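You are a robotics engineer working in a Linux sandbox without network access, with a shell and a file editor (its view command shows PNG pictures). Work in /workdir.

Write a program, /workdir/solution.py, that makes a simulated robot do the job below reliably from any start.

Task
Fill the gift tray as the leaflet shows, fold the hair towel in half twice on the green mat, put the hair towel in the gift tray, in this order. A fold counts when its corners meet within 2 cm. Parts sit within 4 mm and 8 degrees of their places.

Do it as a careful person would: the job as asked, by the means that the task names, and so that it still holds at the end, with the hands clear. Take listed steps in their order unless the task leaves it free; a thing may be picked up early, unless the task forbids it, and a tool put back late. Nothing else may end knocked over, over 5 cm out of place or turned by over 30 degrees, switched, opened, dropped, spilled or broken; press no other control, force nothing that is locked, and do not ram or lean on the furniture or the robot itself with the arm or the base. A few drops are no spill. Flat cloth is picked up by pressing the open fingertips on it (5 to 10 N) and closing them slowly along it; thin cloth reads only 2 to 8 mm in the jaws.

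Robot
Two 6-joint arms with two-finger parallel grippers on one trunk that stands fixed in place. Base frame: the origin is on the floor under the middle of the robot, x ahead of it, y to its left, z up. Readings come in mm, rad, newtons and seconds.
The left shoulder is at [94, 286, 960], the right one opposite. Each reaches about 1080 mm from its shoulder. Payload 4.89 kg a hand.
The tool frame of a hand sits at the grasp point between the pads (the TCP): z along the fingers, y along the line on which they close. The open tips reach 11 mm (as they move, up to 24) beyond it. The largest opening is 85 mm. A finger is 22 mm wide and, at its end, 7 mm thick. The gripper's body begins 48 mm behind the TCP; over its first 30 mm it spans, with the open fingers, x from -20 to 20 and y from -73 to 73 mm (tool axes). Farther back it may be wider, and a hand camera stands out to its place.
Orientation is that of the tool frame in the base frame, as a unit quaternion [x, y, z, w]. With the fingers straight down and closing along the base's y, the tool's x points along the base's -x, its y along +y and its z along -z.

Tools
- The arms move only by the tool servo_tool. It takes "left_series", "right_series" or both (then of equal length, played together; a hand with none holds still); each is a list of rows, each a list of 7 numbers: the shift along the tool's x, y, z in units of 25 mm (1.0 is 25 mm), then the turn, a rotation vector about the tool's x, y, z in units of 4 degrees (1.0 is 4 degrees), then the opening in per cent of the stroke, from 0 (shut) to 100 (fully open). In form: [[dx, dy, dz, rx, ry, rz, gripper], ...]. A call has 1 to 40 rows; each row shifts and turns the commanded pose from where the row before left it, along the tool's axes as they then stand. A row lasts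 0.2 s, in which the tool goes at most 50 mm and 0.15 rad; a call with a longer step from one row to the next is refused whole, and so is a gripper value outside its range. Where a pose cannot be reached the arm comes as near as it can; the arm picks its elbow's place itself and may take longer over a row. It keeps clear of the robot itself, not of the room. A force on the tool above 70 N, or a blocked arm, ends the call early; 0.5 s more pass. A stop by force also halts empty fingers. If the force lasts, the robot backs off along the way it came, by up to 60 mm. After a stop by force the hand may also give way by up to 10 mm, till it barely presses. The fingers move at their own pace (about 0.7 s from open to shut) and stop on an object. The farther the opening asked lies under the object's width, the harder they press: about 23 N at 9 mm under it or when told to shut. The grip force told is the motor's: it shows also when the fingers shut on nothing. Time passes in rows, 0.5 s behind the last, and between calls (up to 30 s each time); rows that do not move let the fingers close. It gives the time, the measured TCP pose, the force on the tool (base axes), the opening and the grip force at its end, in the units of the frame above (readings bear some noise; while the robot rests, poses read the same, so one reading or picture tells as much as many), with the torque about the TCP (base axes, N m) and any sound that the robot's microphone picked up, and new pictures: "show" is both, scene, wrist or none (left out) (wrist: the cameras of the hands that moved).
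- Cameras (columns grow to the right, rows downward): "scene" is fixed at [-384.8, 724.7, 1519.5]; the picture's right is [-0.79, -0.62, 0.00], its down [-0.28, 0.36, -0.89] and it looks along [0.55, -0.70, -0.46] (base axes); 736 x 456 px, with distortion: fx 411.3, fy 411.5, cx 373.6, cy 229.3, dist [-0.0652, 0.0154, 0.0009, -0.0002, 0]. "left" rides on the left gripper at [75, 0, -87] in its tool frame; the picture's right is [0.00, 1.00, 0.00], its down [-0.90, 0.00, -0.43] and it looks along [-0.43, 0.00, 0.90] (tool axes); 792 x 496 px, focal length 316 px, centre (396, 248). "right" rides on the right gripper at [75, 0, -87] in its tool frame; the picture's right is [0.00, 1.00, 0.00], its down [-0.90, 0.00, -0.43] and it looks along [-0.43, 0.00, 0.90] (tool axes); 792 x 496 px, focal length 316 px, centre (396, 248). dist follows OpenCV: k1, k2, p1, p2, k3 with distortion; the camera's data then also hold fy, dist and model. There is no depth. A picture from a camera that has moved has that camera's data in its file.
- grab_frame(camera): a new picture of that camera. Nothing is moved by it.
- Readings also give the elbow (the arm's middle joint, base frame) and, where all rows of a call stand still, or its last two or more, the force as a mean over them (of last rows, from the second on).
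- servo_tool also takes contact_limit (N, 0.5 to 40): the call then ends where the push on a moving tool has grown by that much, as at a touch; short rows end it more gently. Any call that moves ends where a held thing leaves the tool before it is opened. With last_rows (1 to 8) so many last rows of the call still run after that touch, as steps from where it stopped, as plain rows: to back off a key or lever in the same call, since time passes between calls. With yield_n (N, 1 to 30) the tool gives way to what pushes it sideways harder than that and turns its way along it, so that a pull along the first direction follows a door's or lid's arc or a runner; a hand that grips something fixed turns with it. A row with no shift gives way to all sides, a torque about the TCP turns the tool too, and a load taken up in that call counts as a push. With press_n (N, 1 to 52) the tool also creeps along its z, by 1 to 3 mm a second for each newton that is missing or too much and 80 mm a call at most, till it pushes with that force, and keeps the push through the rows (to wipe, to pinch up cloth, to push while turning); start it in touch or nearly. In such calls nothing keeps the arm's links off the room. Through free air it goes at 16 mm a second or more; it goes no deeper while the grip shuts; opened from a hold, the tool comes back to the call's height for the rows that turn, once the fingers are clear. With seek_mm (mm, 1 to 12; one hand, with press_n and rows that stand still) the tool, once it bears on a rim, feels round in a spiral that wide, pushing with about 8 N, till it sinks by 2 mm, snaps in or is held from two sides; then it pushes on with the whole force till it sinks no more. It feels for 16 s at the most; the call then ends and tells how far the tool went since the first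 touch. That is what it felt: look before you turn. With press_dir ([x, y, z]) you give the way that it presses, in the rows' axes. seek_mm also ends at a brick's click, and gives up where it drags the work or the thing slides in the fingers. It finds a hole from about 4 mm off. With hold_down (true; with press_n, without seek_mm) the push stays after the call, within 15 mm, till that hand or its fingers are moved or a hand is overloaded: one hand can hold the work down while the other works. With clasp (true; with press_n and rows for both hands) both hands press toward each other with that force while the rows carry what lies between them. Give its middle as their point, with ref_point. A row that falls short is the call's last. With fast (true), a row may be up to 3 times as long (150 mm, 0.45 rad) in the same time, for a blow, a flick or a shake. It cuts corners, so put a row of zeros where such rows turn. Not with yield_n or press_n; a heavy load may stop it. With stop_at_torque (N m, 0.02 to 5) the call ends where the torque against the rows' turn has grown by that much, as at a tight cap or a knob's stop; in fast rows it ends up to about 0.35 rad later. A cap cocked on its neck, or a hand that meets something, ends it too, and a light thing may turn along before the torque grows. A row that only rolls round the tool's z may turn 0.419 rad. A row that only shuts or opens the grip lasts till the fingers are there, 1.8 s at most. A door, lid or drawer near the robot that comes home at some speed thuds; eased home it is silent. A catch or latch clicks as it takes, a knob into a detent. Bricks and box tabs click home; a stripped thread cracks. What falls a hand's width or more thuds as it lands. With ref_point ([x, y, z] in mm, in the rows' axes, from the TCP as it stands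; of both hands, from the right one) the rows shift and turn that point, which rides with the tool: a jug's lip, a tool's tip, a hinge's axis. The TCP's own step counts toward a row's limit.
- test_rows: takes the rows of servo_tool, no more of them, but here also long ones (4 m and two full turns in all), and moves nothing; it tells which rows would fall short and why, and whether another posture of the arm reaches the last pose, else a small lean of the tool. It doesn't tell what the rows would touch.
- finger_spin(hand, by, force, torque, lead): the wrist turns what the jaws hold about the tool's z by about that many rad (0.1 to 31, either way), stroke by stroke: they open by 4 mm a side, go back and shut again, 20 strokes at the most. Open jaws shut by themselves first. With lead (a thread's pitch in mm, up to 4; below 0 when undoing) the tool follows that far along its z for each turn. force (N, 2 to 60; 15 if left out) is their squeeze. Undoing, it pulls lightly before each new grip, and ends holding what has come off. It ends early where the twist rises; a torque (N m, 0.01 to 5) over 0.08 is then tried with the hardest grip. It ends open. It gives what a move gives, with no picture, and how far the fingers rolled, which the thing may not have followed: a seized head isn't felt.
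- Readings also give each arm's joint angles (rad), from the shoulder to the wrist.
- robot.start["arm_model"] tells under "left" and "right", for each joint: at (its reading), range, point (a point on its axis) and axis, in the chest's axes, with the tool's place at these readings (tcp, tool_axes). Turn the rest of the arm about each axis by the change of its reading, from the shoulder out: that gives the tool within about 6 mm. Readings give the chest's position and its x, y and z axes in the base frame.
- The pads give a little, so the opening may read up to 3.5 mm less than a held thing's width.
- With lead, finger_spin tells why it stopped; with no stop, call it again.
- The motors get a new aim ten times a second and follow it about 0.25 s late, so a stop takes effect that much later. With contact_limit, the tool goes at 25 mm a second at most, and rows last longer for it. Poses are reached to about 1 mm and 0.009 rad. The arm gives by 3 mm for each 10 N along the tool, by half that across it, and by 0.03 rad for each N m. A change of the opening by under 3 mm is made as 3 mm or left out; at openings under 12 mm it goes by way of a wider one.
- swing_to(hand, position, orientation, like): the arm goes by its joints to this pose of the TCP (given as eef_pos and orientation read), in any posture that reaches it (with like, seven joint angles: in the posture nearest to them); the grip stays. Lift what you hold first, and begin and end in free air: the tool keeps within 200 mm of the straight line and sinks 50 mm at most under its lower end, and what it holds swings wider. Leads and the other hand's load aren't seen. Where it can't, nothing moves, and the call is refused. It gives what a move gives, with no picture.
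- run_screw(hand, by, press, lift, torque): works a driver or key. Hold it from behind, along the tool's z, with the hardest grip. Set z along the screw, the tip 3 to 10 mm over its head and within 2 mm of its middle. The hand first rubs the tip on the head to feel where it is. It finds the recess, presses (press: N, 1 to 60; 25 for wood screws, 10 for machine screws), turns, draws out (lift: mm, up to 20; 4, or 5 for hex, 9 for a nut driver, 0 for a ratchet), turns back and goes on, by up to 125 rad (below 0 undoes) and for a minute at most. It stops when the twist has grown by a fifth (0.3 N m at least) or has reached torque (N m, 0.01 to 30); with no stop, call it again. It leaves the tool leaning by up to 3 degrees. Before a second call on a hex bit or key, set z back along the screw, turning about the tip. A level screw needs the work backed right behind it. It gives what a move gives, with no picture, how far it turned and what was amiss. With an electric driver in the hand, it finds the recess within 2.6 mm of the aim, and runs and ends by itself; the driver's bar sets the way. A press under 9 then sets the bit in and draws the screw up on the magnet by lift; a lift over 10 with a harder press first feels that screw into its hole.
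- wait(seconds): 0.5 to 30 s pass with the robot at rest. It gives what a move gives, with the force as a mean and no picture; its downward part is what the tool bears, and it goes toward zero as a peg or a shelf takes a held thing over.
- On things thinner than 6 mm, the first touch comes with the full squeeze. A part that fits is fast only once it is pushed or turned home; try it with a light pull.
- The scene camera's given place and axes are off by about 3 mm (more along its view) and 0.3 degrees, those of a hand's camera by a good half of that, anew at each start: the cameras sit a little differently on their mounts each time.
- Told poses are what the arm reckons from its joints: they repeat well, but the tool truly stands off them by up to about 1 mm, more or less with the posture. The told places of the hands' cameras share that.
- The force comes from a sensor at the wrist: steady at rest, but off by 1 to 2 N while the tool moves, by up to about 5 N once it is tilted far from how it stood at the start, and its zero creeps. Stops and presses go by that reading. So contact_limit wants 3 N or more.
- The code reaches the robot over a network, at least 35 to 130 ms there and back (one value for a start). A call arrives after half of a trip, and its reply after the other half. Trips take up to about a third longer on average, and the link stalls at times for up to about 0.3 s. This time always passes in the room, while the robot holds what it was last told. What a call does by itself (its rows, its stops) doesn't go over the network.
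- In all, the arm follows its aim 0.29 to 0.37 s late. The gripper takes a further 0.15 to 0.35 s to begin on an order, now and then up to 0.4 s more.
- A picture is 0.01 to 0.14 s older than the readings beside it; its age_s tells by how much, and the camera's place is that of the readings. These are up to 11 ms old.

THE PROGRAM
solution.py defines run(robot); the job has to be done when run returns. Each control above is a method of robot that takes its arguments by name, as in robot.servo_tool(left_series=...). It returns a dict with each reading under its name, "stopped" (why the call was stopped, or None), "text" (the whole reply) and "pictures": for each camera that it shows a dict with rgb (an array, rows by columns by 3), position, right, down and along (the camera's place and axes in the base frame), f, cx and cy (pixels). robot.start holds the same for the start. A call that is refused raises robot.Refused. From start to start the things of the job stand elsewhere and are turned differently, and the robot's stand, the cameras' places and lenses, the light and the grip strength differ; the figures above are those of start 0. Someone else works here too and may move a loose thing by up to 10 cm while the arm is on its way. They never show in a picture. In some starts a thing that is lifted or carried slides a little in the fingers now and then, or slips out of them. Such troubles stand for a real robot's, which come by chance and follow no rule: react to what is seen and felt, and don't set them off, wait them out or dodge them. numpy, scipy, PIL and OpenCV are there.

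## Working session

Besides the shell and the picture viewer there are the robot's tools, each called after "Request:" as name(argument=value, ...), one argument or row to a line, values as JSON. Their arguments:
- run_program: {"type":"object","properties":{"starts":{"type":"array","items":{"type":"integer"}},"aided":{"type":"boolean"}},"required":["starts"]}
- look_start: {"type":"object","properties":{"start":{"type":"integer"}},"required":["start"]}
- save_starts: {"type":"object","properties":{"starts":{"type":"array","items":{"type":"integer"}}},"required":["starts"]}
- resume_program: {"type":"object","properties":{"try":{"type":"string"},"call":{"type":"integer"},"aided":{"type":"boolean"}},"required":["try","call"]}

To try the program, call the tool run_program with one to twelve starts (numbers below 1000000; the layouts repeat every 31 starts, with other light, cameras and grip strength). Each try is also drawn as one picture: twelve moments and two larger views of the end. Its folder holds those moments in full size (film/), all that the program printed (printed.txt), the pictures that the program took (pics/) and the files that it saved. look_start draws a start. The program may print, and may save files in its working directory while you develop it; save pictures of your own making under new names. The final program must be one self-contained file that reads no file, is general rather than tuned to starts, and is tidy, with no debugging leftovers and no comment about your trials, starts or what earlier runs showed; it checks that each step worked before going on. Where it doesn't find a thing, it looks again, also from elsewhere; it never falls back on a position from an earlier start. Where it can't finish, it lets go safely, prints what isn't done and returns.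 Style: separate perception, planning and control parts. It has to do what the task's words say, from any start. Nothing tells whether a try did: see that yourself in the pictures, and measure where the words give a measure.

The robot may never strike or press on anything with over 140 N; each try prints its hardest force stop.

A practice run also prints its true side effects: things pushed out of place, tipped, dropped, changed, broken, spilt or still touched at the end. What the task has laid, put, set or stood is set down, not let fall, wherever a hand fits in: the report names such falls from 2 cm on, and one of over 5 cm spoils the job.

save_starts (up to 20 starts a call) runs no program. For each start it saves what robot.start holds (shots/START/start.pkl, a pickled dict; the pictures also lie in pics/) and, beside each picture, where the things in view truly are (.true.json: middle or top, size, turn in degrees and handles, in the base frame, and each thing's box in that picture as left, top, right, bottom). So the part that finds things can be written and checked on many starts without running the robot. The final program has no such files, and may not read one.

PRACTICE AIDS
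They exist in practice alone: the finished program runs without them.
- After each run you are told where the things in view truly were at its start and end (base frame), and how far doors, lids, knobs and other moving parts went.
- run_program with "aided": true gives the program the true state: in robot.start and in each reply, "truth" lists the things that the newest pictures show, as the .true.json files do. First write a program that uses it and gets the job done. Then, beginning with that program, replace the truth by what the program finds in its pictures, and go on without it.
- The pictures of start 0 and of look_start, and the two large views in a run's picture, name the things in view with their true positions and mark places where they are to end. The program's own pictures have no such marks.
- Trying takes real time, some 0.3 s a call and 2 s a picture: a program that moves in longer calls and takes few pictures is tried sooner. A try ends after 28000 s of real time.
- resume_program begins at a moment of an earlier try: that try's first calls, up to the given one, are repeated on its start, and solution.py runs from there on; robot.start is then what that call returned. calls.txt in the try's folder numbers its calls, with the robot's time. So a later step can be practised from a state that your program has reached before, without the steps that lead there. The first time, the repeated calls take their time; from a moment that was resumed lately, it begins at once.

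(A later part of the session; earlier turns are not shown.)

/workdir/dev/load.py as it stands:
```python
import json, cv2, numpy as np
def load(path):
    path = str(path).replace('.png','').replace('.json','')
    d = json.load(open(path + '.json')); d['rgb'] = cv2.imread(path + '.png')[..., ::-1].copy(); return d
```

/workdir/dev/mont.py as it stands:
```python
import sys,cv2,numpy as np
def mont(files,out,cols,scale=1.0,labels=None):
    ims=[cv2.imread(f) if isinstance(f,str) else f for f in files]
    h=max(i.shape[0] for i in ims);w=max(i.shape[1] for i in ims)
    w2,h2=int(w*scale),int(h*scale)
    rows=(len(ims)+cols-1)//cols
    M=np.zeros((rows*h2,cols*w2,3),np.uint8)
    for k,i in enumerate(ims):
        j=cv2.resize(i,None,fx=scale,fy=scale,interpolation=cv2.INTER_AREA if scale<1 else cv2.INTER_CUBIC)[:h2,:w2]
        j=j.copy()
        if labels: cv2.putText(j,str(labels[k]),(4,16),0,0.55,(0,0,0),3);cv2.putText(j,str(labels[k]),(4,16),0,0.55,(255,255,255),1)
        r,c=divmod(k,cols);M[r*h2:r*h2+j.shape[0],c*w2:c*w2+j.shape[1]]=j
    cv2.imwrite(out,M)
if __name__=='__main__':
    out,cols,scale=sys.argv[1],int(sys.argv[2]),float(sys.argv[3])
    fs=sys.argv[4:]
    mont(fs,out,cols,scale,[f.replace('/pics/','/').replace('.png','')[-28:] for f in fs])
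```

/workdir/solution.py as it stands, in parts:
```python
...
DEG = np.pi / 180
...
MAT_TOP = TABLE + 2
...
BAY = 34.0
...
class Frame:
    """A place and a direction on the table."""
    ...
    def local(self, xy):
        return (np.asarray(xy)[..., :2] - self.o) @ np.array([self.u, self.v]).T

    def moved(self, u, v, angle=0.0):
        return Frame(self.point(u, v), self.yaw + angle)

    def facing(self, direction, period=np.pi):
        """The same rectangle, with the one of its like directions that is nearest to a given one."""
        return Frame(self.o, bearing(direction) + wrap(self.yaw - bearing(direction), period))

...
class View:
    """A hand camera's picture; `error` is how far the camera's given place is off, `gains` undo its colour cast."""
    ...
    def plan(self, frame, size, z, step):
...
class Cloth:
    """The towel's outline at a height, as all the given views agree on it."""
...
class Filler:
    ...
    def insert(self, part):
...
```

```bash
cd /workdir && cat src/b_see.py src/f_tray.py
```

```text
# ============================================================== perception

class Colours:
    """Colour classes of a picture, from ratios that the light's strength does not change."""

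    def __init__(self, rgb):
        r, g, b = np.moveaxis(rgb + 4.0, -1, 0)
        self.rgb, self.red, self.yellow, self.level = rgb, np.log(r / g), np.log(g / b), g

    def mat(self):
        return (self.red < -0.07) & (np.abs(self.yellow - 0.1) < 0.22) & (self.level > 25)

    def terry(self):
        return (self.yellow > 0.63) & (self.red > 0.08) & (self.red < 0.55)

    def wood(self):
        return (self.red > 0.1) & (self.red < 0.7) & (self.yellow > 0.12) & (self.yellow < 0.63)

    def pale(self):
        return (self.red > -0.13) & (self.red + self.yellow < 0.42) & (self.yellow > -0.1) & (self.level > 90)

    def hued(self, hue):
        h, s, v = np.moveaxis(cv2.cvtColor(self.rgb / np.float32(255), cv2.COLOR_RGB2HSV), -1, 0)
        return (np.abs(wrap(h - hue, 360)) < 30) & (s > 0.25) & (v > 0.1)


@dataclass
class Plan:
    """A top view of one level: rows run along the frame's u, columns along its v."""
    rgb: np.ndarray
    seen: np.ndarray
    frame: Frame
    step: float

    def place(self, row, column):
        rows, columns = self.seen.shape
        return self.frame.point((row - (rows - 1) / 2) * self.step, (column - (columns - 1) / 2) * self.step)

    def places(self):
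        return self.place(*np.indices(self.seen.shape))


class View:
    """A hand camera's picture; `error` is how far the camera's given place is off, `gains` undo its colour cast."""

    def __init__(self, picture, opening, error=0.0, gains=None):
        self.rgb = (picture["rgb"] * (1.0 if gains is None else gains)).astype(np.float32)
        self.eye = np.array(picture["position"]) - error
        self.axes = np.array([picture[k] for k in ("right", "down", "along")])
        self.focal, self.centre = picture["f"], np.array([picture["cx"], picture["cy"]]) - 0.5
        side = np.array([[0.11, 0.075], [0.16, 0.28], [0.38, 0.31], [1.1, 0.8], [1.1, 2.0]])
        side += np.array([[0.37, 0.05], [0.48, 0.06], [0.66, 0.1], [0.5, 0.0], [0.5, 0.0]]) * opening / STROKE
        gripper = self.centre + self.focal * np.vstack([side, side[::-1] * [-1, 1]])
        self.clear = cv2.fillPoly(np.ones(self.rgb.shape[:2], np.float32), [gripper.astype(np.int32)], 0)

    def project(self, points):
        ray = (points - self.eye) @ self.axes.T
        return self.centre + self.focal * ray[..., :2] / np.maximum(ray[..., 2:], 1e-3)

    def sample(self, image, points):
        """The image's values at a grid of points in the room."""
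        return cv2.remap(image, self.project(points).astype(np.float32), None, cv2.INTER_LINEAR)

    def plan(self, frame, size, z, step):
        plan = Plan(None, np.zeros((int(size[0] / step), int(size[1] / step)), bool), frame, step)
        points = at(plan.places(), z)
        blur = max(0.6, 0.4 * step * self.focal / (self.eye[2] - z))
        plan.rgb = self.sample(cv2.GaussianBlur(self.rgb, (0, 0), blur), points)
        plan.seen = self.sample(self.clear, points) > 0.99
        return plan


def disc(radius, step, inner=-1.0):
    """An averaging kernel in the shape of a disc or ring."""
    reach = int(20 / step)
    r = np.hypot(*np.mgrid[-reach:reach + 1, -reach:reach + 1]) * step
    kernel = np.clip((radius - r) / step + 0.5, 0, 1) * np.clip((r - inner) / step + 0.5, 0, 1)
    return (kernel / kernel.sum()).astype(np.float32)


def best_rectangle(plan, votes, size, yaws, border, allowed=True):
    """The rectangle that has the most votes inside and the fewest around it, and its share of them."""
    reach = int((np.hypot(*size) / 2 + 1.5 * border) / plan.step)
    offsets = np.moveaxis(np.mgrid[-reach:reach + 1, -reach:reach + 1], 0, -1) * plan.step
    best = (-np.inf, None)
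    for yaw in yaws:
        outside = (np.abs(Frame(np.zeros(2), yaw).local(offsets)) - np.array(size) / 2).max(-1)
        kernel = (np.clip(-outside / plan.step * 2, -1, 1) * (outside < border)).astype(np.float32)
        score = np.where(allowed, cv2.filter2D(votes.astype(np.float32), -1, kernel,
                                               borderType=cv2.BORDER_CONSTANT), -np.inf)
        peak = np.unravel_index(score.argmax(), score.shape)
        if score[peak] > best[0]:
            best = (score[peak], Frame(plan.place(*peak), plan.frame.yaw + yaw))
    return best[1], best[0] * plan.step ** 2 / np.prod(size)


def find_mat_and_tray(views):
    """Rough frames of the mat and the tray, both facing the back of the table, or None."""
    room = Frame(np.array([720.0, 50.0]), 0.0), (1150, 1600)
    plans = [view.plan(*room, MAT_TOP, 5.0) for view in views]
    tones = [Colours(plan.rgb) for plan in plans]
    votes = sum(p.seen * (c.mat() * 1.0 - c.wood()) for p, c in zip(plans, tones))
    mat, share = best_rectangle(plans[0], np.sign(votes), MAT_SIZE, np.arange(0, 180, 1.5) * DEG, 30)
    if share < 0.45:
        return None
    votes, marks = 0, 0
    for view, plan, tone in zip(views, plans, tones):
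        green = plan.seen & tone.mat() & mat.holds(plan.places(), MAT_SIZE)
        if green.sum() > 200:
            higher = view.plan(*room, TRAY_RIM - 8, 5.0)
            colours = Colours(higher.rgb)
            dark = colours.level < 1.1 * np.median(tone.level[green])
            votes += higher.seen * (colours.wood() * (dark * 2.0 - 1) - colours.mat())
            marks += higher.seen & (colours.hued(PARTS[1].hue) | colours.hued(PARTS[2].hue))
    places = plans[0].places()
    beside = np.linalg.norm(places - mat.o, axis=-1) < 600
    tray, share = best_rectangle(plans[0], np.sign(votes), TRAY_SIZE, np.arange(0, 90, 1.5) * DEG, 20, beside)
    marks = (marks > 0) & (np.linalg.norm(places - tray.o, axis=-1) < 300)
    if share < 0.45 or marks.sum() < 10:
        return None
    mat = mat.facing(tray.o - np.median(places[marks], axis=0))
    return mat, tray.facing(mat.u, np.pi / 2)


def white_balance(view, mat):
    """The gains that give the mat its own colour in a view, or None where too little of it is seen."""
    plan = view.plan(mat, np.array(MAT_SIZE) - 20, MAT_TOP, 4.0)
    green = plan.seen & Colours(plan.rgb).mat()
    return MAT_COLOUR / np.median(plan.rgb[green], axis=0) if green.sum() > 300 else None


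def rim_model():
    """Points on the tops of the tray's inner walls, with the directions across these walls."""
    ring = heading(np.arange(0, 360, 10) * DEG).T
    points = [at([WELL_ROW, part.seat] + WELL_RADIUS * ring, WELL_RIM) for part in PARTS[:3]]
    across = [ring] * 3
    for axis, side in itertools.product(np.eye(2), (-1, 1)):
        along = np.outer(np.linspace(-0.42, 0.42, 12), axis[::-1] * POCKET_SIZE)
        points.append(at([WELL_ROW, PARTS[3].seat] + side * axis * POCKET_SIZE / 2 + along, POCKET_RIM))
        across.append(np.tile(axis, (12, 1)))
    points.append(at([[DIVIDER, v] for v in np.linspace(-120, 120, 48)], TRAY_RIM))
    across.append(np.tile([1.0, 0.0], (48, 1)))
    return np.vstack(points), at(np.vstack(across), 0.0)


def match(view, image, guess, probes, reach, angle):
    """Shift and turn a pattern to where the image is brightest on its first probes against the others."""
    level = np.log(cv2.GaussianBlur(image, (0, 0), 0.7) + 4)

    def contrast(moves):
        frames = [guess.moved(*move) for move in moves]
        on, *off = (np.array([at(f.point(p[:, 0], p[:, 1]), p[:, 2]) for f in frames]) for p in probes)
        step = view.sample(level, on) - np.mean([view.sample(level, p) for p in off], axis=0)
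        seen = view.sample(view.clear, on) > 0.99
        return (0.4 * np.tanh(step / 0.4) * seen).sum(1) / np.maximum(seen.sum(1), 0.4 * seen.shape[1])

    move, spans = np.zeros(3), np.array([reach, reach, angle])
    for counts in ((int(1.5 * reach) | 1,) * 2 + (9,), (7, 7, 7), (7, 7, 7)):
        axes = [np.unique(np.linspace(-span, span, count)) for span, count in zip(spans, counts)]
        moves = move + np.array(list(itertools.product(*axes)))
        scores = contrast(moves)
        move, spans = moves[scores.argmax()], spans * 2 / (np.array(counts) - 1)
    return guess.moved(*move), float(scores.max())


def fit_tray(view, guess, reach=6.0):
    """The tray's frame from the light tops of its inner walls, or None where they are not near the guess."""
    points, across = rim_model()
    tray, score = match(view, view.rgb[..., 0], guess, (points, points - 2.8 * across, points + 2.8 * across),
                        reach, 0.4 * reach * DEG)
    return tray if score > 0.12 else None


def find_bottle(view, hue, around, size, foot):
    """Where a bottle of this hue stands: a white cap over a coloured shoulder."""
    step = 1.0
    caps = view.plan(around, size, foot + BOTTLE_HEIGHT, step)
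    white = np.log(caps.rgb.min(-1) + 4)
    standing_out = cv2.filter2D(white, -1, disc(CAP_RADIUS - 1, step) - disc(CAP_RADIUS + 4, step, CAP_RADIUS + 1))
    capped = cv2.filter2D(Colours(caps.rgb).pale() * np.float32(caps.seen), -1, disc(CAP_RADIUS - 2, step))
    colour = Colours(view.plan(around, size, foot + SHOULDER_HEIGHT, step).rgb).hued(hue)
    ringed = cv2.filter2D(np.float32(colour), -1, disc(BOTTLE_RADIUS - 0.5, step, CAP_RADIUS + 1.5))
    score = np.clip(standing_out, 0, None) * ringed * (capped > 0.8)
    peak = np.unravel_index(score.argmax(), score.shape)
    if score[peak] < 0.08:
        return None
    ring = heading(np.arange(0, 360, 10) * DEG).T
    probes = [at((CAP_RADIUS + side) * ring, foot + BOTTLE_HEIGHT) for side in (-1.5, 1.5)]
    return match(view, view.rgb.min(-1), Frame(caps.place(*peak), 0.0), probes, 2.5, 0.0)[0]


def find_soap(view, around, size, foot):
    """The frame of the standing soap's pale top, u across it."""
    top = foot + SOAP_SIZE[2]
    plan = view.plan(around, size, top, 1.5)
    colours = Colours(plan.rgb)
    cream = colours.pale() & (colours.level > 0.65 * np.percentile(colours.level[plan.seen], 99.5))
    soap, share = best_rectangle(plan, plan.seen * (cream * 2.0 - 1), SOAP_SIZE[:2], np.arange(0, 180, 6) * DEG, 6)
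    if share < 1.0:
        return None
    probes = [[], []]
    for axis, side, share in itertools.product(np.eye(2), (-1, 1), np.linspace(-0.4, 0.4, 10)):
        edge = (side * axis / 2 + share * axis[::-1]) * SOAP_SIZE[:2]
        probes[0].append(edge - 1.5 * side * axis)
        probes[1].append(edge + 1.5 * side * axis)
    return match(view, view.rgb[..., 2], soap, [at(p, top) for p in probes], 3.5, 6 * DEG)[0]


def find_part(view, part, around, size, foot=TABLE):
    if part.hue is None:
        return find_soap(view, around, size, foot)
    return find_bottle(view, part.hue, around, size, foot)


# ================================================================= the job

class Bench:
    """Finds the mat and the tray, and keeps the room's record of them up to date."""

    def __init__(self, hands):
        self.hands, self.room = hands, hands.room

    def survey(self):
        """Find the mat and the tray from high above, tilting the cameras further where they are not seen."""
        hands, views = self.hands, []
        for height, tilt in ((440, 12), (480, 30), (480, -10)):
            goals = {h: Pose(at(hands.aim[h].p, TABLE + height), tool_axes(0.0, tilt * DEG)) for h in HANDS}
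            near = {h: goal.toward(self.room.rest(h).raised(goal.p[2]), 0.5) for h, goal in goals.items()}
            hands.travel([goals, near], jaws=dict.fromkeys(HANDS, 0.0))
            views += [hands.view(h) for h in HANDS]
            found = find_mat_and_tray(views)
            if found:
                self.room.mat, self.room.tray = found
                return
        raise Setback("the mat and the tray are not to be seen")

    def look_at_tray(self, hands=HANDS):
        """A view of the tray's front row and the parts before it, which also brings the tray's frame up to date."""
        for attempt in range(3):
            tray = self.room.tray
            view = self.hands.look(tray.point(WELL_ROW - 10, 0), 340, tray.yaw + np.array([0, 2, 1, -1]) * 90 * DEG, hands)
            tray = fit_tray(view, tray, 18.0)
            if tray:
                self.room.tray = tray
                return view
            self.survey()
        raise Setback("the tray is not to be seen")


class Filler:
    """Puts the bottles and the soap into the tray's front row."""

    LOOK_HEIGHT = 255.0

    def __init__(self, hands, bench):
        self.hands, self.bench, self.room = hands, bench, hands.room
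        self.hand = None
        self.places = {}

    def fill(self):
        self.take_stock()
        self.choose_hand()
        self.hands.calibrate(self.hand, self.room.tray.point(WELL_ROW, 0), self.LOOK_HEIGHT)
        for part in PARTS:
            retry(self.hands, 5, lambda: self.put_in(part))

    def take_stock(self):
        view = self.bench.look_at_tray()
        for part in PARTS:
            self.places[part] = find_part(view, part, self.room.tray.moved(WELL_ROW, 0), (360, 560))

    def choose_hand(self):
        """The hand whose base is nearest to the farthest of the places to be reached."""
        tray, arms = self.room.tray, self.room.arms
        ends = tray.point(WELL_ROW, np.array([-150, 150]))
        self.hand = min(HANDS, key=lambda h: np.linalg.norm(ends - arms[h].base[:2], axis=1).max())

    def seat(self, part):
        return self.room.tray.moved(WELL_ROW, part.seat)

    def look_down(self, xy, yaws):
        return self.hands.look(xy, self.LOOK_HEIGHT, yaws, [self.hand], slants=(0, 8, 16), lead=0.0)

    def along_row(self):
        """The two ways to hold the hand across the row, the one nearer to its present turn first."""
        facing = bearing(-self.hands.aim[self.hand].R[:, 0])
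        return sorted(self.room.tray.yaw + np.array([90, -90]) * DEG, key=lambda yaw: abs(wrap(yaw - facing)))

    def put_in(self, part):
        place = self.locate(part)
        if self.is_seated(part, place):
            return
        self.pick(part, place)
        self.insert(part)
        seat = self.seat(part)
        self.places[part] = find_part(self.look_down(seat.o, self.along_row()), part, seat, (120, 120), TRAY_FLOOR)
        if not self.is_seated(part, self.places[part]):
            raise Setback(f"the {part.name} does not sit in its place")

    def is_seated(self, part, place):
        seat = self.seat(part)
        return (place is not None and length(place.o - seat.o) < 4
                and (part.hue is not None or abs(wrap(place.yaw - seat.yaw, np.pi)) < 8 * DEG))

    def locate(self, part):
        """The part's place as seen from straight above it."""
        for attempt in range(5):
            known = self.places[part]
            if known:
                place = find_part(self.look_down(known.o, self.along_row()), part, known, (240, 240))
                self.places[part] = place
                if place and length(place.o - known.o) < 12:
                    return place
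            if not self.places[part]:
                self.take_stock()
        raise Setback(f"the {part.name} is not to be seen")

    def pick(self, part, place):
        hands, hand = self.hands, self.hand
        if part.hue is None:
            width, grip = SOAP_SIZE[0], TABLE + SOAP_SIZE[2] - 14 + FINGER_TIP
            yaws = place.yaw + np.array([90, -90]) * DEG
        else:
            width, grip = 2 * BOTTLE_RADIUS, TABLE + BOTTLE_HEIGHT - 24
            yaws = self.along_row()[0] + np.arange(-180, 180, 15) * DEG
        opening = width + 13
        others = [p.o for other, p in self.places.items() if p and other is not part and other.hue is not None]
        yaws = sorted(yaws, key=lambda yaw: abs(wrap(yaw - self.along_row()[0]))
                      - min(finger_room(place.o, yaw, opening, others), 10))
        above = hands.travel([{hand: Pose(at(place.o, grip + 65), tool_axes(yaw))} for yaw in yaws], {hand: opening})[hand]
        now = find_part(hands.view(hand), part, place, (240, 240))
        if now and length(now.o - place.o) > 13:
            self.places[part] = now
            raise Setback(f"the {part.name} has moved")
        hands.move({hand: [above.raised(grip + 40)]})
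        if hands.feel(hand, above.raised(grip), 6):
            raise Setback(f"the fingers met something above the {part.name}")
        hands.set_jaws({hand: width - 12}, rows=3, rest=3)
        if abs(hands.opening(hand) - width + 1.5) > 4:
            raise Setback(f"the {part.name} is not in the jaws")
        self.hang = grip - TABLE
        hands.move({hand: [above.raised(TABLE + 105 + self.hang)]}, 150)

    def insert(self, part):
        hands, hand = self.hands, self.hand
        view = self.look_down(self.seat(part).o, self.along_row())
        tray = fit_tray(view, self.room.tray)
        if not tray:
            raise Setback("the tray has moved")
        self.room.tray = tray
        down = Pose(at(self.seat(part).o, TRAY_FLOOR + self.hang), tool_axes(self.along_row()[0]))
        hands.move({hand: [down.raised(hands.aim[hand].p[2]), down.raised(WELL_RIM + self.hang + 10)]}, 150)
        hands.view(hand)
        for limit in (4, 6, 8):
            hands.feel(hand, down.shifted([0, 0, -2]), limit, 15)
            high = hands.pose(hand).p[2] - down.p[2]
            if high > 3: note('down', part.name, round(high, 1), hands.force(hand), hands.reply['stopped'] and hands.reply['stopped'][:90])
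            if high < 8:
                break
        hands.set_jaws({hand: hands.opening(hand) + 12}, rows=2)
        hands.move({hand: [hands.aim[hand].raised(SAFE)]}, 150)
```

```bash
cd /workdir && ls runs | tail -30; for d in runs/039*; do echo "== $d"; cat $d/printed.txt | cut -c1-330; done
```

```text
037_start24
037_start28
037_start3
037_start6
037_start7
037_start8
038_start0
038_start124
038_start155
038_start186
038_start217
038_start248
038_start279
038_start31
038_start310
038_start341
038_start62
038_start93
039_start620
039_start621
039_start623
039_start625
039_start629
039_start632
039_start634
039_start637
039_start638
039_start640
039_start644
039_start648
== runs/039_start620
shift -0.5 4.5 0.93
t14 a0.39  
  open-1 [(3,32),(1,30)] [7.6, 4.0];  half 174 [7.2, 3.6];t57 a0.57  
  open+1 [(2,34),(1,35)] [6.1, 8.3];  half 166 [4.0, 7.6];t102 a0.81  
  open-1 [(3,33),(0,29)] [4.0, 4.7];  half 166 [4.0, 4.0];t143 a0.98 (3,13) [273,259,377,417] [[-2,3],[-1,-1],[0,-1],[4,11]]
  open+1 [(2,34),(1,31)] [10.1, 4.3];  half 174 [3.6, 4.3];t184 a1.01 (5,8) [278,279,416,403] [[0,1],[-3,1],[-5,2],[0,2]]
 F1 (22,-26,0,(1.0,8,8,0),(1.0,8,8,0))  f1 [3.6, 7.2];t222 a0.53 (13,15) [144,141,424,428] [[5,14],[-24,-9],[-6,-1],[-3,-20]]
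  f2 ['r', 0, 0, 0] [8.6];t248 a0.28 (11,7) [151,148,218,213] S37 [[-1,27],[-29,3],[-4,9],[-7,4]]
  spine l [8.6];TRAY S 41 [[75, -43], [44, -70], [73, -56], [71, -61]]
== runs/039_start621
shift -1.5 1.0 0.95
t15 a0.34  
  open-1 [(3,29),(1,32)] [5.9, 5.9];  half 173 [5.9, 3.2];t69 a0.57  
  open+1 [(2,38),(1,11)] [6.8, 14.0];  half 142 [4.3, 12.4];t117 a0.62  
  MISS r 0.0 [4.1];nip  open-1 [(3,33),(1,27)] [3.5, 8.9];  half 174 [3.2, 6.5];t174 a0.58  
  open+1 [(2,38),(1,32)] [6.8, 6.8];  half 162 [4.9, 6.5];t224 a0.83  
  open+1 [(2,23),(0,32)] [6.5, 6.5];  half 192 [6.5, 4.3];t276 a0.66  
  MISS r 0.0 [3.2];nip  open-1 [(3,32),(0,33)] [3.2, 7.3];  half 168 [2.7, 4.9];t331 a0.98 (2,10) [270,273,396,416] [[-1,-3],[-1,-1],[1,0],[-2,1]]
 F1 (3,4,0,(1.0,8,8,0),(1.0,8,8,0))  f1 [4.1, 8.4];t369 a0.53 (13,13) [144,140,422,421] [[7,12],[-24,-10],[-6,2],[-2,-14]]
  f2 ['r', 12, 12, 0] [10.5];t390 a0.28 (11,7) [152,147,217,213] S38 [[2,20],[-29,-1],[-1,5],[-5,4]]
SETBACK the arms cannot take that way
t415 a0.28 (11,7) [152,147,214,213] S38 [[2,21],[-30,-1],[-2,6],[-6,4]]
SETBACK the arms cannot take that way
t440 a0.28 (11,7) [151,147,215,213] S38 [[2,20],[-29,-2],[-1,5],[-5,4]]
SETBACK the arms cannot take that way
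t468 a0.28 (11,7) [151,148,215,213] S38 [[2,21],[-30,-1],[-2,5],[-6,4]]
SETBACK the arms cannot take that way
== runs/039_start623
shift 2.5 2.0 0.94
t14 a0.30 (56,71) 
  open-1 [(1,33),(3,35)] [4.3, 4.3];  half 174 [3.6, 4.1];t61 a0.51  
  open-1 [(0,30),(3,8)] [4.3, 9.1];  half 159 [4.1, 7.9];t102 a0.79 (2,19) [218,221,386,405] [[30,-8],[-3,-9],[-1,1],[37,0]]
  open+1 [(1,36),(2,36)] [3.1, 9.1];  half 168 [3.1, 4.3];t143 a0.97 (7,13) [271,269,411,389] [[-2,-4],[1,1],[0,3],[-1,0]]
  open+1 [(1,38),(2,43)] [4.1, 6.0];  half 161 [4.1, 6.0];t190 a0.96 (3,14) [271,265,410,386] [[-1,-6],[0,-9],[1,3],[-1,-1]]
  open-1 [(0,35),(3,39)] [6.7, 5.3];  half 168 [6.0, 2.9];t239 a0.97 (8,12) [271,269,396,411] [[-4,-4],[-2,-4],[1,2],[-4,-3]]
 F1 (65,20,88,(0.8,-8,-32,180),(1.0,24,8,0))  f1 [6.0, 4.3];t283 a0.52 (6,14) [140,139,418,428] [[-5,3],[-3,17],[-9,7],[-5,-9]]
  f2 ['l', 0, 0, 24] [9.1];t304 a0.28 (6,8) [138,140,225,220] S39 [[-4,26],[-2,40],[-1,1],[-4,3]]
SETBACK the arms cannot take that way
t330 a0.28 (6,7) [138,141,224,219] S39 [[-4,25],[-2,39],[-1,1],[-4,2]]
SETBACK the arms cannot take that way
t357 a0.28 (5,7) [138,139,224,220] S39 [[-4,26],[-2,40],[-1,1],[-4,3]]
SETBACK the arms cannot take that way
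t384 a0.28 (5,8) [138,139,224,220] S39 [[-4,26],[-2,40],[-1,1],[-4,3]]
SETBACK the arms cannot take that way
== runs/039_start625
shift 2.0 -3.0 0.93
t15 a0.31 (17,39) 
  open+1 [(3,31),(1,29)] [4.4, 3.6];  half 172 [4.0, 2.8];t61 a0.50  
  open-1 [(3,29),(0,31)] [7.6, 6.8];  half 162 [7.2, 6.0];t109 a1.00 (3,13) [279,270,402,425] [[2,2],[-4,5],[-3,-3],[-2,-2]]
 F1 (-95,-29,0,(1.0,8,8,0),(1.0,8,8,0))  f1 [3.6, 7.6];t149 a0.51 (5,25) 
  MISS l 2.8 [2.8];  MISS r 0.0 [6.4];  MISS r 0.0 [6.4];SETBACK the fingers did not get hold of the towel
t206 a0.52 (6,14) [126,140,426,419] [[-16,28],[-5,2],[-8,1],[-7,-16]]
nip  open-1 [(2,15),(0,95)] [5.6, 8.0];  half 192 [4.0, 2.4];t252 a0.79  
  open+1 [(3,30),(0,28)] [6.8, 4.8];  half 174 [6.0, 4.8];t297 a1.03 (4,10) [278,281,423,410] [[0,3],[-4,4],[-6,0],[-1,-1]]
 F1 (-79,3,0,(1.0,8,8,0),(1.0,8,8,0))  f1 [4.4, 6.4];t337 a0.53 (9,17) [135,138,422,432] [[-2,12],[-5,3],[-7,-3],[-5,-16]]
  f2 ['l', 0, 0, 34] [9.2];t361 a0.28 (7,5) [138,150,213,226] S13 [[-4,17],[-5,7],[-5,6],[-8,18]]
  spine l [7.6];TRAY S 15 [[87, -61], [84, -72], [84, -75], [85, -60]]
== runs/039_start629
shift 2.5 4.5 0.95
t14 a0.34  
  open-1 [(3,33),(1,30)] [4.5, 3.1];  half 174 [4.5, 2.8];t59 a0.56  
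  open+1 [(2,34),(1,26)] [5.3, 9.2];  half 151 [4.8, 8.1];t102 a0.60  
  MISS r 1.1 [8.1, 1.1];nip  open-1 [(3,33),(1,30)] [7.6, 6.7];  half 192 [7.6, 5.9];t168 a0.60  
  open+1 [(2,37),(1,30)] [7.6, 7.3];  half 158 [4.8, 6.4];t212 a0.82 (7,15) [213,278,353,369] [[70,-8],[-48,-8],[1,4],[0,2]]
  open-1 [(3,34),(1,29)] [3.9, 8.1];  half 191 [3.9, 7.6];t258 a0.60  
nip  open+1 [(2,39),(1,49)] [3.6, 8.1];  half 161 [3.1, 5.9];t306 a0.84 (7,14) [221,277,373,377] [[41,-9],[-51,-6],[1,1],[1,1]]
  open-1 [(3,33),(1,30)] [3.9, 8.7];  half 191 [3.9, 8.1];t353 a0.59  
nip  open+1 [(2,37),(1,20)] [5.3, 5.3];  half 165 [2.8, 4.8];t395 a0.87  
  open-1 [(3,34),(0,27)] [3.9, 6.7];  half 167 [3.9, 3.9];t438 a0.98 (6,13) [263,275,377,416] [[7,-15],[2,1],[0,1],[2,2]]
  open+1 [(2,41),(1,32)] [7.6, 3.9];  half 167 [4.8, 3.9];t475 a0.99 (3,11) [278,271,415,397] [[3,0],[0,3],[0,4],[0,3]]
 F1 (-22,-26,0,(1.0,8,8,0),(1.0,8,8,0))  MISS r 0.0 [3.9];  f1 [3.9, 5.3];
== runs/039_start632
shift 1.0 4.0 0.94
t15 a0.33  
  MISS r 0.0 [4.5];  open+1 [(3,34),(1,28)] [4.5, 3.5];  half 173 [3.8, 3.1];t74 a0.54  
  open-1 [(3,24),(0,32)] [7.3, 6.6];  half 162 [6.6, 4.5];t119 a0.96 (2,17) [273,225,401,404] [[-1,0],[0,2],[-3,14],[26,-7]]
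  open+1 [(2,36),(1,28)] [4.5, 4.5];  half 174 [4.5, 4.5];t166 a1.01 (2,8) [278,275,416,403] [[-1,2],[-3,2],[-1,5],[-1,3]]
 F1 (-77,-26,0,(1.0,8,8,0),(1.0,8,8,0))  f1 [3.8, 7.3];t204 a0.53 (10,14) [149,138,423,420] [[5,12],[-29,-8],[-7,7],[-4,-11]]
  f2 ['r', 0, 0, 0] [11.2];t226 a0.28 (7,4) [153,146,214,211] S39 [[1,19],[-32,-3],[-8,7],[-11,4]]
  spine l [11.2];TRAY S 41 [[90, -46], [59, -73], [83, -54], [80, -59]]
== runs/039_start634
shift 1.0 0.0 0.93
t17 a0.37  
  open+1 [(3,31),(1,39)] [6.5, 8.8];  half 187 [5.9, 8.5];t66 a0.68  
  open-1 [(3,32),(0,32)] [4.3, 6.5];  half 166 [4.0, 4.0];t113 a1.01 (3,13) [277,269,401,419] [[1,0],[-5,1],[2,-2],[2,0]]
 F1 (-20,-27,0,(1.0,8,8,0),(1.0,8,8,0))  f1 [5.2, 7.2];t159 a0.55 (9,17) [154,141,426,418] [[2,6],[-38,-14],[-8,4],[-3,-16]]
  MISS r 2.0 [2.9, 2.0];nip  open+1 [(2,16),(0,29)] [2.9, 7.2];  half 174 [2.3, 5.9];t221 a0.42 (15,61) 
  open+1 [(2,27),(1,94)] [7.6, 9.2];  half 177 [5.9, 8.5];t269 a0.78  
  open-1 [(3,33),(0,29)] [4.0, 4.0];  half 173 [4.0, 4.0];t312 a1.02 (3,10) [276,274,405,423] [[1,4],[-3,2],[1,-2],[2,1]]
 F1 (-19,-20,0,(1.0,8,8,0),(1.0,8,8,0))  f1 [5.6, 5.9];t357 a0.55 (9,16) [149,142,427,420] [[5,10],[-35,-15],[-8,4],[-4,-18]]
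  f2 ['l', 0, 0, 34] [7.9];t378 a0.28 (7,6) [150,148,213,210] S105 [[2,26],[-36,-2],[-12,3],[-26,103]]
  spine l [9.2];TRAY S 49 [[72, -47], [31, -74], [59, -59], [56, -66]]
== runs/039_start637
shift -4.0 -4.0 0.94
t16 a0.34  
  MISS r 0.0 [6.0];  MISS r 2.8 [6.0, 2.8];SETBACK the fingers did not get hold of the towel
t77 a0.38  
  slide l [-146.   43.] 0 [];t92 a0.53 (19,29) 
  open-1 [(1,36),(3,32)] [3.6, 4.0];  half 173 [2.8, 4.0];t136 a0.53  
nip  open+1 [(0,30),(3,41)] [3.6, 5.2];  half 165 [3.2, 4.8];t174 a0.98 (3,15) [253,276,404,403] [[0,-9],[-4,1],[1,2],[-1,3]]
  open+1 [(0,33),(3,34)] [4.4, 6.4];  half 171 [4.4, 4.0];t222 a0.99 (4,14) [272,269,417,392] [[-1,0],[-2,-3],[-2,6],[-1,1]]
 F1 (81,20,91,(0.4,-8,-32,180),(1.0,8,8,0))  f1 [3.6, 5.2];t266 a0.52 (7,12) [142,138,424,428] [[-6,16],[-4,5],[-3,5],[0,-5]]
  f2 ['l', 0, 0, 34] [9.2];t286 a0.25 (6,7) [142,141,197,205] S68 [[-9,14],[-5,4],[4,33],[-4,72]]
  slide l [-138.  -87.] 0 [];t303 a0.26 (6,6) [151,143,196,204] S68 [[-18,12],[-14,2],[-4,31],[-13,70]]
  MISS l 0.0 [];nip  open+1 [(3,101),(0,124)] [13.2, 4.0];SETBACK the towel slipped from the fingers
t367 a0.24 (12,8) [143,135,172,209] S41 [[-32,165],[-33,199],[-17,188],[-19,204]]
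  open+1 [(2,16),(3,168)] [8.4, 10.8];  half 89 [7.2, 9.6];SETBACK the arms cannot take that way
t431 a0.35  
  open-1 [(0,29),(3,50)] [8.4, 7.6];  half 167 [7.6, 7.2];t475 a0.52  
  open+1 [(0,28),(2,32)] [8.4, 4.4];  half 169 [8.0, 4.4];
== runs/039_start638
shift -4.5 -3.5 0.93
t21 a0.36  
  open-1 [(1,35),(3,31)] [7.0, 6.7];  half 186 [6.3, 6.3];t77 a0.50  
  slide l [ 68. -60.] 0 [];t91 a0.55  
  open+1 [(0,31),(3,62)] [5.9, 10.7];  half 164 [4.4, 8.9];t140 a0.79  
  open-1 [(1,29),(2,41)] [7.8, 7.8];  half 164 [6.3, 6.7];t189 a0.98 (3,13) [271,272,395,413] [[5,-5],[3,-4],[0,-1],[0,-1]]
 F1 (81,20,92,(0.4,-8,-32,180),(1.0,8,8,0))  f1 [6.3, 7.8];t240 a0.51 (5,18) [138,141,402,410] [[-18,1],[-6,0],[-16,5],[-11,4]]
  f2 ['l', 0, 0, 24] [9.6];t261 a0.26 (9,13) [125,146,201,212] S56 [[-7,17],[4,19],[-9,1],[-10,57]]
SETBACK the arms cannot take that way
t280 a0.26 (7,13) [125,147,201,213] S56 [[-6,17],[4,18],[-9,0],[-10,57]]
SETBACK the arms cannot take that way
t303 a0.26 (8,14) [125,146,201,214] S56 [[-6,18],[5,19],[-9,1],[-9,57]]
SETBACK the arms cannot take that way
t322 a0.26 (7,12) [125,147,201,212] S56 [[-6,16],[5,18],[-9,0],[-10,56]]
SETBACK the arms cannot take that way
== runs/039_start640
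shift -2.0 1.5 0.96
t16 a0.37  
  MISS r 2.5 [4.0, 2.5];  open+1 [(3,31),(1,32)] [4.0, 7.2];  half 193 [4.0, 6.5];t85 a0.54  
  open-1 [(3,37),(0,33)] [7.2, 4.0];  half 167 [6.8, 4.0];t129 a0.90  
  open+1 [(2,22),(1,36)] [7.5, 6.5];  half 169 [6.8, 4.5];t182 a0.97 (6,16) [270,254,411,396] [[0,-1],[1,1],[-15,-7],[-1,3]]
  open-1 [(3,31),(0,32)] [4.0, 6.0];  half 166 [4.0, 4.0];t228 a1.00 (4,10) [272,273,401,420] [[0,0],[-2,0],[-1,-3],[0,0]]
 F1 (-7,-1,0,(1.0,8,8,0),(1.0,0,0,0))  f1 [5.2, 4.5];t271 a0.53 (4,14) [144,137,422,428] [[-14,14],[-5,3],[-8,0],[-6,-8]]
  f2 ['r', 0, 0, 12] [8.0];t292 a0.28 (10,7) [146,146,218,226] S32 [[-10,35],[-1,25],[-13,3],[-11,18]]
  spine l [9.5];TRAY S 31 [[69, -43], [75, -57], [65, -74], [67, -62]]
== runs/039_start644
shift -4.0 -4.5 0.94
t18 a0.31  
  open+1 [(1,36),(3,32)] [6.9, 6.9];  half 190 [3.9, 7.1];t73 a0.57  
  open-1 [(1,65),(2,31)] [8.1, 7.6];  half 175 [6.4, 6.4];t121 a0.89 (18,36) 
  open+1 [(0,46),(3,29)] [4.8, 8.5];  half 165 [4.4, 3.7];t164 a0.97 (3,13) [271,270,412,390] [[0,-3],[2,1],[-4,6],[-2,1]]
  open-1 [(1,39),(2,36)] [7.1, 8.1];  half 167 [3.7, 4.4];t217 a0.96 (3,14) [271,266,392,412] [[-1,-3],[2,-3],[-1,2],[-2,4]]
 F1 (97,20,90,(0.4,-8,-32,180),(1.0,8,8,0))  f1 [3.9, 6.0];t262 a0.52 (7,8) [141,139,419,426] [[-7,13],[-4,3],[-6,3],[-4,-6]]
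  f2 ['l', 0, 12, 34] [9.9];t283 a0.28 (6,5) [144,141,225,214] S33 [[-11,31],[-1,0],[-6,22],[0,12]]
  spine r [9.9];TRAY S 31 [[64, -50], [65, -64], [74, -79], [72, -73]]
== runs/039_start648
shift -2.5 1.5 0.94
t16 a0.32 (9,38) 
  open-1 [(3,32),(1,29)] [8.1, 7.3];  half 191 [7.3, 4.1];t75 a0.57  
  open+1 [(2,31),(1,33)] [7.3, 7.3];  half 166 [6.5, 5.1];t120 a1.00 (4,19) [273,275,414,395] [[0,-3],[-1,-2],[-2,-1],[-2,1]]
 F1 (-72,-26,0,(1.0,8,8,0),(1.0,8,8,0))  f1 [5.9, 6.8];t165 a0.52 (5,9) [142,137,424,425] [[-11,10],[-2,1],[-5,0],[-4,-7]]
  f2 ['l', 0, 0, 12] [10.0];t187 a0.27 (9,4) [143,144,213,216] S33 [[-7,30],[-6,-3],[1,22],[-7,11]]
  spine l [10.5];TRAY S 30 [[83, -43], [84, -73], [89, -54], [84, -62]]
```

```bash
cd /workdir && grep -n "def lengthwise" -A45 src_v1/d_plan2.py | head -90; grep -n "def fold_lengthwise" -A22 src_v1/g_towel.py; grep -n "class Spreading" -A22 src_v1/d_plan2.py; grep -n "widest" -B3 -A6 src_v1/g_towel.py | head -40
```

```text
119:    def fold_lengthwise(self, sheet):
120-        """Lift the towel by its long middle line, so that the halves hang together, and lay them down."""
121-        hands, away = self.hands, sheet.frame.u
122-        grips, lifts, lays = plan_lengthwise_fold(self.room, sheet)
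123-        self.take(grips, 12, (PINCH, GRASP))
124-        self.held, self.share = [[lays[h][-1].p[:2] for h in HANDS]] * 2, 1.0
125-        note_held(self, 'f1')
126-        hands.move(lifts, 120, eased=True)
127-        hands.move(lays, 120, eased=True)
128-        hands.set_jaws(dict.fromkeys(HANDS, 16), rest=1)
129-        hands.move({h: [hands.aim[h].shifted(at(-35 * away, 12)), hands.aim[h].shifted(at(-45 * away, 80))]
130-                    for h in HANDS}, 100)
131-        self.expected = sheet.frame.point(-37, 0)
132-
133-    def fold_crosswise(self, strip):
134-        """Carry the left end of the strip over to the right one and let its flap fall forward."""
135-        hands = self.hands
136-        plan = plan_crosswise_fold(self.room, strip, self.leeway)
137-        if plan is None:
138-            goal, self.leeway = plan_strip_place(self.room, strip, self.room.mat)
139-            if length(goal.o - strip.frame.o) > 1 or goal.yaw != strip.frame.yaw:
140-                self.leeway += 10
141-                return self.slide(strip.frame, goal)
20:class Spreading:
21-    """A hand's part in lifting the towel by two corners and trailing it on to a place, away (1) or back (-1)."""
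22-    hand: str
23-    grip: Pose
24-    axes: np.ndarray
25-    place: Frame
26-    sense: float
27-
28-    def way(self, half):
29-        """Where the towel is stretched, where the trailing starts, and the trailing itself."""
30-        profile = [(-60 * self.sense, 345), (-180, 277), (-152, 261), (-94, 223), (88, 50), (114, 35)]
31-        return [Pose(at(self.place.point(self.sense * u, SIDE[self.hand] * half), TABLE + height), self.axes)
32-                for u, height in profile]
33-
34-    def legs(self, half):
35-        """The whole way, from above the grip, for hands that start twice `half` apart."""
36-        return descents({self.hand: self.grip})[self.hand] + [self.grip.raised(SAFE), *self.way(half)[:2], self.way(half)[0], *self.way(197)]
37-
38-
39-def corner_pairs(cloth, place, held, missed):
40-    """Pairs of the outline's tips for the left and right hand, those likeliest to span an uppermost long edge first."""
41-    def doubt(pair):
42-        left, right = pair
```

```bash
cd /workdir && grep -h "f1 " runs/037*/printed.txt runs/038*/printed.txt | cut -c1-200; cat dev/t_run.py; cat dev/crop.py; ls runs/039_start620 runs/039_start620/pics | head -60
```

```text
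  f1 [4.7, 4.0];t243 a0.52 (5,14) [143,138,415,424] [[-9,8],[-2,4],[-7,-2],[-3,-6]]
  f1 [5.3, 4.0];t480 a0.52 (6,14) [144,140,419,425] [[-15,11],[-3,4],[-10,-2],[-4,-8]]
  f1 [4.0, 4.8];t140 a0.52 (4,16) [142,138,414,424] [[-10,8],[-3,2],[-5,-2],[-3,-8]]
  f1 [4.0, 4.0];t220 a0.53 (5,13) [144,139,421,426] [[-12,9],[-3,2],[-5,-2],[-4,-8]]
  f1 [8.1, 6.4];t320 a0.35  
  f1 [4.7, 6.6];t244 a0.52 (4,13) [145,140,414,422] [[-15,10],[-7,3],[-8,-1],[-5,-5]]
  f1 [5.5, 3.9];t474 a0.52 (6,16) [144,140,418,424] [[-14,11],[-7,4],[-11,0],[-4,-7]]
  f1 [4.1, 6.3];t196 a0.52 (5,15) [142,139,416,424] [[-5,9],[-1,4],[-4,1],[-4,-4]]
  f1 [6.7, 4.4];t377 a0.53 (6,11) [145,138,422,424] [[-10,12],[-5,5],[-3,2],[-2,-7]]
  f1 [6.2, 4.3];t200 a0.54 (3,18) [140,129,431,432] [[-16,26],[1,15],[2,-1],[-11,9]]
  f1 [4.7, 4.3];t276 a0.53 (4,16) [141,130,423,423] [[-13,24],[-2,5],[3,-3],[-26,13]]
  f1 [4.2, 4.2];t145 a0.52 (5,15) [142,139,412,422] [[-8,7],[-2,2],[-2,0],[0,-7]]
  f1 [4.6, 6.5];t285 a0.51 (11,13) [132,139,420,429] [[2,-3],[-50,21],[-6,-2],[1,-16]]
  f1 [4.2, 4.6];t531 a0.51 (7,14) [142,136,419,422] [[-9,7],[-1,1],[-2,0],[1,-7]]
  f1 [5.7, 6.1];SETBACK stopped in row 13 (left hand): the arm was blocked (forearm on something outside); the com
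  f1 [5.6, 4.4];t182 a0.52 (6,15) [144,139,410,421] [[-9,9],[-2,2],[-4,1],[-1,-6]]
  f1 [5.2, 4.0];t268 a0.52 (6,14) [144,138,414,423] [[-9,10],[-3,5],[-5,2],[-1,-6]]
  f1 [6.5, 6.1];t306 a0.51 (4,17) [139,137,412,419] [[-13,9],[-2,2],[-5,2],[-3,-3]]
  f1 [4.7, 6.1];t392 a0.52 (5,14) [143,138,416,421] [[-9,6],[-4,1],[-3,1],[-2,-7]]
  f1 [4.0, 4.0];t143 a0.51 (4,17) [142,137,414,422] [[-8,9],[-1,2],[-5,2],[-3,-7]]
  f1 [4.0, 4.9];t234 a0.52 (4,15) [143,137,414,423] [[-10,6],[-3,2],[-4,-1],[-4,-9]]
  f1 [4.0, 7.6];V 0 f1 [ 7. -2.] [ 2. -6.]
  f1 [4.4, 4.4];V 4 f1 [ 7. -5.] [ 3. -7.]
  f1 [4.0, 4.8];V 5 f1 [ 8. -4.] [ 5. -8.]
  f1 [4.9, 4.9];V 6 f1 [ 8. -2.] [ 5. -5.]
  f1 [4.4, 4.4];V 7 f1 [ 4. -8.] [ 5. -9.]
  f1 [7.1, 6.1];V 8 f1 [ 3. -7.] [  6. -10.]
  f1 [4.0, 6.0];V 9 f1 [ 7. -3.] [ 2. -7.]
  f1 [4.0, 4.0];V 1 f1 [ 7. -4.] [ 3. -7.]
  f1 [3.9, 3.9];V 10 f1 [ 5. -5.] [ 5. -8.]
  f1 [4.1, 4.1];V 11 f1 [ 7. -3.] [ 2. -5.]
  f1 [5.7, 4.1];V 2 f1 [ 6. -4.] [ 3. -5.]
  f1 [3.9, 3.9];V 3 f1 [ 6. -7.] [ 5. -8.]
"""top views with detection for the inspections of runs: t_run.py [-s scale] [-c cols] RUN[:first[:last]] ..."""
import sys,glob,re; sys.path.insert(0,'dev')
exec(open('solution.py').read()); note=lambda *a:None
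from load import load; from truth import things; from mont import mont
def draw(v,M,C,size=(480,640),step=1.6,away=None):
    P=v.plan(M,size,MAT_TOP+5,step); im=np.clip(P.rgb*P.seen[...,None],0,255).astype(np.uint8)[::-1,::-1,::-1].copy()
    px=lambda p:((np.array(size[::-1])/2-M.local(p)[...,::-1])/step).round().astype(np.int32)
    if not C.found: return im
    cv2.polylines(im,[px(C.outline)],True,(0,0,255),1)
    for c in C.tips():
        for e in c.edges: cv2.line(im,tuple(px(c.tip)),tuple(px(c.tip+30*e)),(255,0,0),2)
        cv2.putText(im,str(round(c.angle/DEG)),tuple(px(c.tip+14*c.outward)-[8,-4]),0,0.4,(255,255,255),1)
    S=C.sheet(M.u)
    for k,(a,b) in enumerate(corner_pairs(C,M,[],[])[:1]): cv2.line(im,tuple(px(a.tip)),tuple(px(b.tip)),(255,0,255),1); cv2.putText(im,f'{C.stripe_between(a.tip,b.tip):.2f} {length(a.tip-b.tip):.0f}',(200,16),0,0.5,(255,255,255),1)
    if S: cv2.polylines(im,[px(S.corners)],True,(0,255,0),1)
    return im
def matof(s):
    m=things(s%31).get('green mat') or dict(top=[855,175],yaw=0); return Frame(np.array(m['top'][:2],float),m['yaw']*DEG+np.pi/2)
def looks(run):
    r=glob.glob(f'runs/{run}')[0]; M=matof(int(r.split('start')[1])); W=plan_place(M); out=[]
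    for f in sorted(glob.glob(r+'/pics/*[tl].json')):
        d=load(f)
        if d['position'][2]>TABLE+420 and d['position'][2]<TABLE+530 and abs(wrap(bearing(d['right'])-W.yaw-np.pi/2))<.1 and int(f.split('/')[-1][:3])>9: out.append((f,d))
    return M,W,out
if __name__=='__main__':
    a=sys.argv[1:]; o=dict(s=1.0,c=4)
    while a[0][0]=='-': o[a[0][1]]=float(a[1]); a=a[2:]
    ims=[];L=[]
    for spec in a:
        run,*rng=spec.split(':'); M,W,out=looks(run)
        for f,d in out[slice(*(int(x) if x else None for x in rng+['']))] if rng else out:
            v=View(d,0,0,white_balance(View(d,0),M)); C=Cloth([v],M,MAT_TOP+4,lambda xy:~M.moved(55,390).holds(xy,(278,278))); ims.append(draw(v,W,C)); L.append(run[-3:]+' '+f.split('/')[-1][:3])
    mont(ims,'view/a.png',int(o['c']),o['s'],L)
import sys,cv2; sys.path.insert(0,'/workdir/dev'); from mont import mont
cols,scale=int(sys.argv[1]),float(sys.argv[2]); x0,y0,x1,y1=map(int,sys.argv[3].split(',')); fs=sys.argv[4:]
mont([cv2.imread(f)[y0:y1,x0:x1] for f in fs],'/workdir/view/a.png',cols,scale,[f.replace('/pics/','/').replace('.png','').replace('runs/','').replace('start','')[-20:] for f in fs])
runs/039_start620:
calls.txt
close.pkl
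film
film.png
pics
printed.txt
solution.py

runs/039_start620/pics:
000_left.json
000_left.png
000_right.json
000_right.png
000_scene.json
000_scene.png
002_left.json
002_left.png
003_right.json
003_right.png
006_right.json
006_right.png
009_right.json
009_right.png
011_right.json
011_right.png
031_right.json
031_right.png
052_right.json
052_right.png
071_right.json
071_right.png
089_right.json
089_right.png
104_right.json
104_right.png
106_right.json
106_right.png
115_right.json
115_right.png
118_right.json
118_right.png
120_left.json
120_left.png
133_left.json
133_left.png
```

```bash
cd /workdir && grep -n "def plan_lengthwise_fold" -A40 src_v1/d_plan2.py | head -60; grep -n "half" src_v1/g_towel.py; cat > dev/t_close.py <<'E'
"""t_close.py [-c cols] [-s scale] FOLDS RUN... : top views of the close-ups"""
import sys,glob,pickle; sys.path.insert(0,'dev')
exec(open('solution.py').read()); note=lambda *a,**k:None
from mont import mont
def closes(run):
    for r in sorted(glob.glob(f'runs/{run}')):
        try: L=pickle.load(open(r+'/close.pkl','rb'))
        except Exception: continue
        for k,(folds,pics,c,err,gains,R,mat,tray,last) in enumerate(L):
            (h,p),=pics.items()
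            yield r.split('/')[-1].replace('start','')+f'.{k}',folds,View(p,0,R[h]@err[h],gains.get(h)),c,Frame(**mat),Frame(**tray)
if __name__=='__main__':
    a=sys.argv[1:]; o=dict(s=1.0,c=4)
    while a[0][0]=='-': o[a[0][1]]=float(a[1]); a=a[2:]
    want=int(a[0]); ims=[];Ls=[]
    for run in a[1:]:
        for name,folds,v,c,mat,tray in closes(run):
            if folds!=want: continue
            C=Cloth([v],mat,MAT_TOP+8,lambda xy:np.ones(xy.shape[:-1],bool))
            if folds==3: F=tray.moved(BAY,0)
            else:
                ce,sz,an=cv2.minAreaRect(np.float32(C.outline)); F=Frame(np.array(ce),(an+90*(sz[0]>sz[1]))*DEG).facing(mat.u)
            size={1:(200,470),2:(200,270),3:(220,290)}[folds]; step=0.7
            P=v.plan(F,size,MAT_TOP+6*2**min(folds,2)+3*(folds==3),step); im=np.clip(P.rgb*P.seen[...,None],0,255).astype(np.uint8)[::-1,::-1,::-1].copy()
            px=lambda p:((np.array(size[::-1])/2-F.local(p)[...,::-1])/step).round().astype(np.int32)
            for k,p in enumerate(c): cv2.circle(im,tuple(px(p)),3,(0,0,255),1); cv2.putText(im,str(k),tuple(px(p)+[5,4]),0,0.4,(255,0,0),1)
            ims.append(im);Ls.append(name)
    mont(ims,'view/a.png',int(o['c']),o['s'],Ls)
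E
rm -f view/a.png; python3 dev/t_close.py -c 2 -s 1 1 '039_start62[015]' '039_start63[24]' '039_start648'
```

```text
91:def plan_lengthwise_fold(room, sheet):
92-    """For each hand: a grip at the middle of a short edge, and ways that lift it and lay it down toward the robot."""
93-    frame, grips, lifts, lays = sheet.frame, {}, {}, {}
94-    path = [(0, 30, 0, 1), (0, 120, 14, 0.45), (70, 172, 25, 0),
95-            (20, 145, 30, 0), (-20, 110, 38, 0), (-85, 45, 48, 0), (-105, 26.5, 50, 0)]
96-    for hand, end in zip(HANDS, (sheet.corners[2:], sheet.corners[:2])):
97-        spot = end.mean(0) - SIDE[hand] * 22 * frame.v + 4 * frame.u
98-        for (share, growth), tilt in itertools.product(((1.0, 0.0), (0.8, 0.022)), (8, 0, -8, 16, -16, 24, -24)):
99-            way = [Pose(at(spot + u * frame.u, TABLE + height), swing(frame.u, share * roll * DEG)
100-                        @ tool_axes(frame.yaw + (skew * TUNE['skew'] - SIDE[hand] * 90) * DEG, tilt * (1 + growth * roll) * DEG))
101-                   for u, height, roll, skew in path]
102-            if room.clear_of_tray(way[0]) and room.allows_legs(descents({hand: way[0]}), {hand: way}):
103-                grips[hand], lifts[hand], lays[hand] = way[0], way[1:3], way[3:]
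104-                break
105-    if len(grips) < 2:
106-        raise Setback("the open towel is out of reach")
107-    return grips, lifts, lays
108-
109-
110-def plan_crosswise_fold(room, strip, leeway):
111-    """A hand, its grip near the strip's left end, the arc that carries it to the right end, and its way out.
112-
113-    The hand's tilt and the change of it on the way add up to `leeway` degrees at the most. None if that is too little.
114-    """
115-    left, right = strip.corners[2], strip.corners[1]
116-    frame = Frame(left, bearing(left - right) - np.pi / 2)
117-    tilts = sorted((abs(a) + abs(b - a), a, b) for a, b in itertools.product((0, 12, -12, 22, 32), repeat=2))
118-    for (awkward, first, last), hand, back in itertools.product(tilts, room.nearest(strip.frame.o), (0, 1)):
119-        if awkward > leeway:
120-            break
121-        axes, final = (tool_axes(frame.yaw + back * np.pi, (-1) ** back * tilt * DEG) for tilt in (first, last))
122-        grip = Pose(at(frame.point(-34, -TUNE['reach']), TABLE + 32), axes)
123-        end = Pose(at(right - 34 * frame.u + TUNE['short'] * frame.v, TABLE + 44), swing(frame.v, 45 * DEG) @ final)
124-        if not (room.clear_of_tray(grip) and room.allows({hand: pressed(grip)}) and room.allows({hand: end})):
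125-            continue
126-        arc = [grip.toward(end, (1 - np.cos(a)) / 2).shifted(130 * np.sin(a) * UP) for a in np.linspace(0, np.pi, 13)[1:]]
127-        out = [end.shifted(at(-40 * frame.v, rise)) for rise in (14, 50)] + [Pose(at(end.p, SAFE), final)]
128-        if room.allows_legs(descents({hand: grip}), {hand: arc + out}):
129-            return hand, grip, arc, out
130-    return None
131-
96:        both, half = plan
98:        def ways(half, part):
99:            return {spreading.hand: spreading.way(half)[part] for spreading in both}
108:        hands.move(ways(half, np.s_[:1]), 150, eased=True)
110:        half = min(length(hands.pose("left").p - hands.pose("right").p) / 2 - 2, 195)
111:        note_held(self, f'half {half:.0f}')
112:        hands.move(ways(half, np.s_[1:2]), 150, eased=True)
113:        hands.move(ways(half, np.s_[2:]), 130, eased=True)
```

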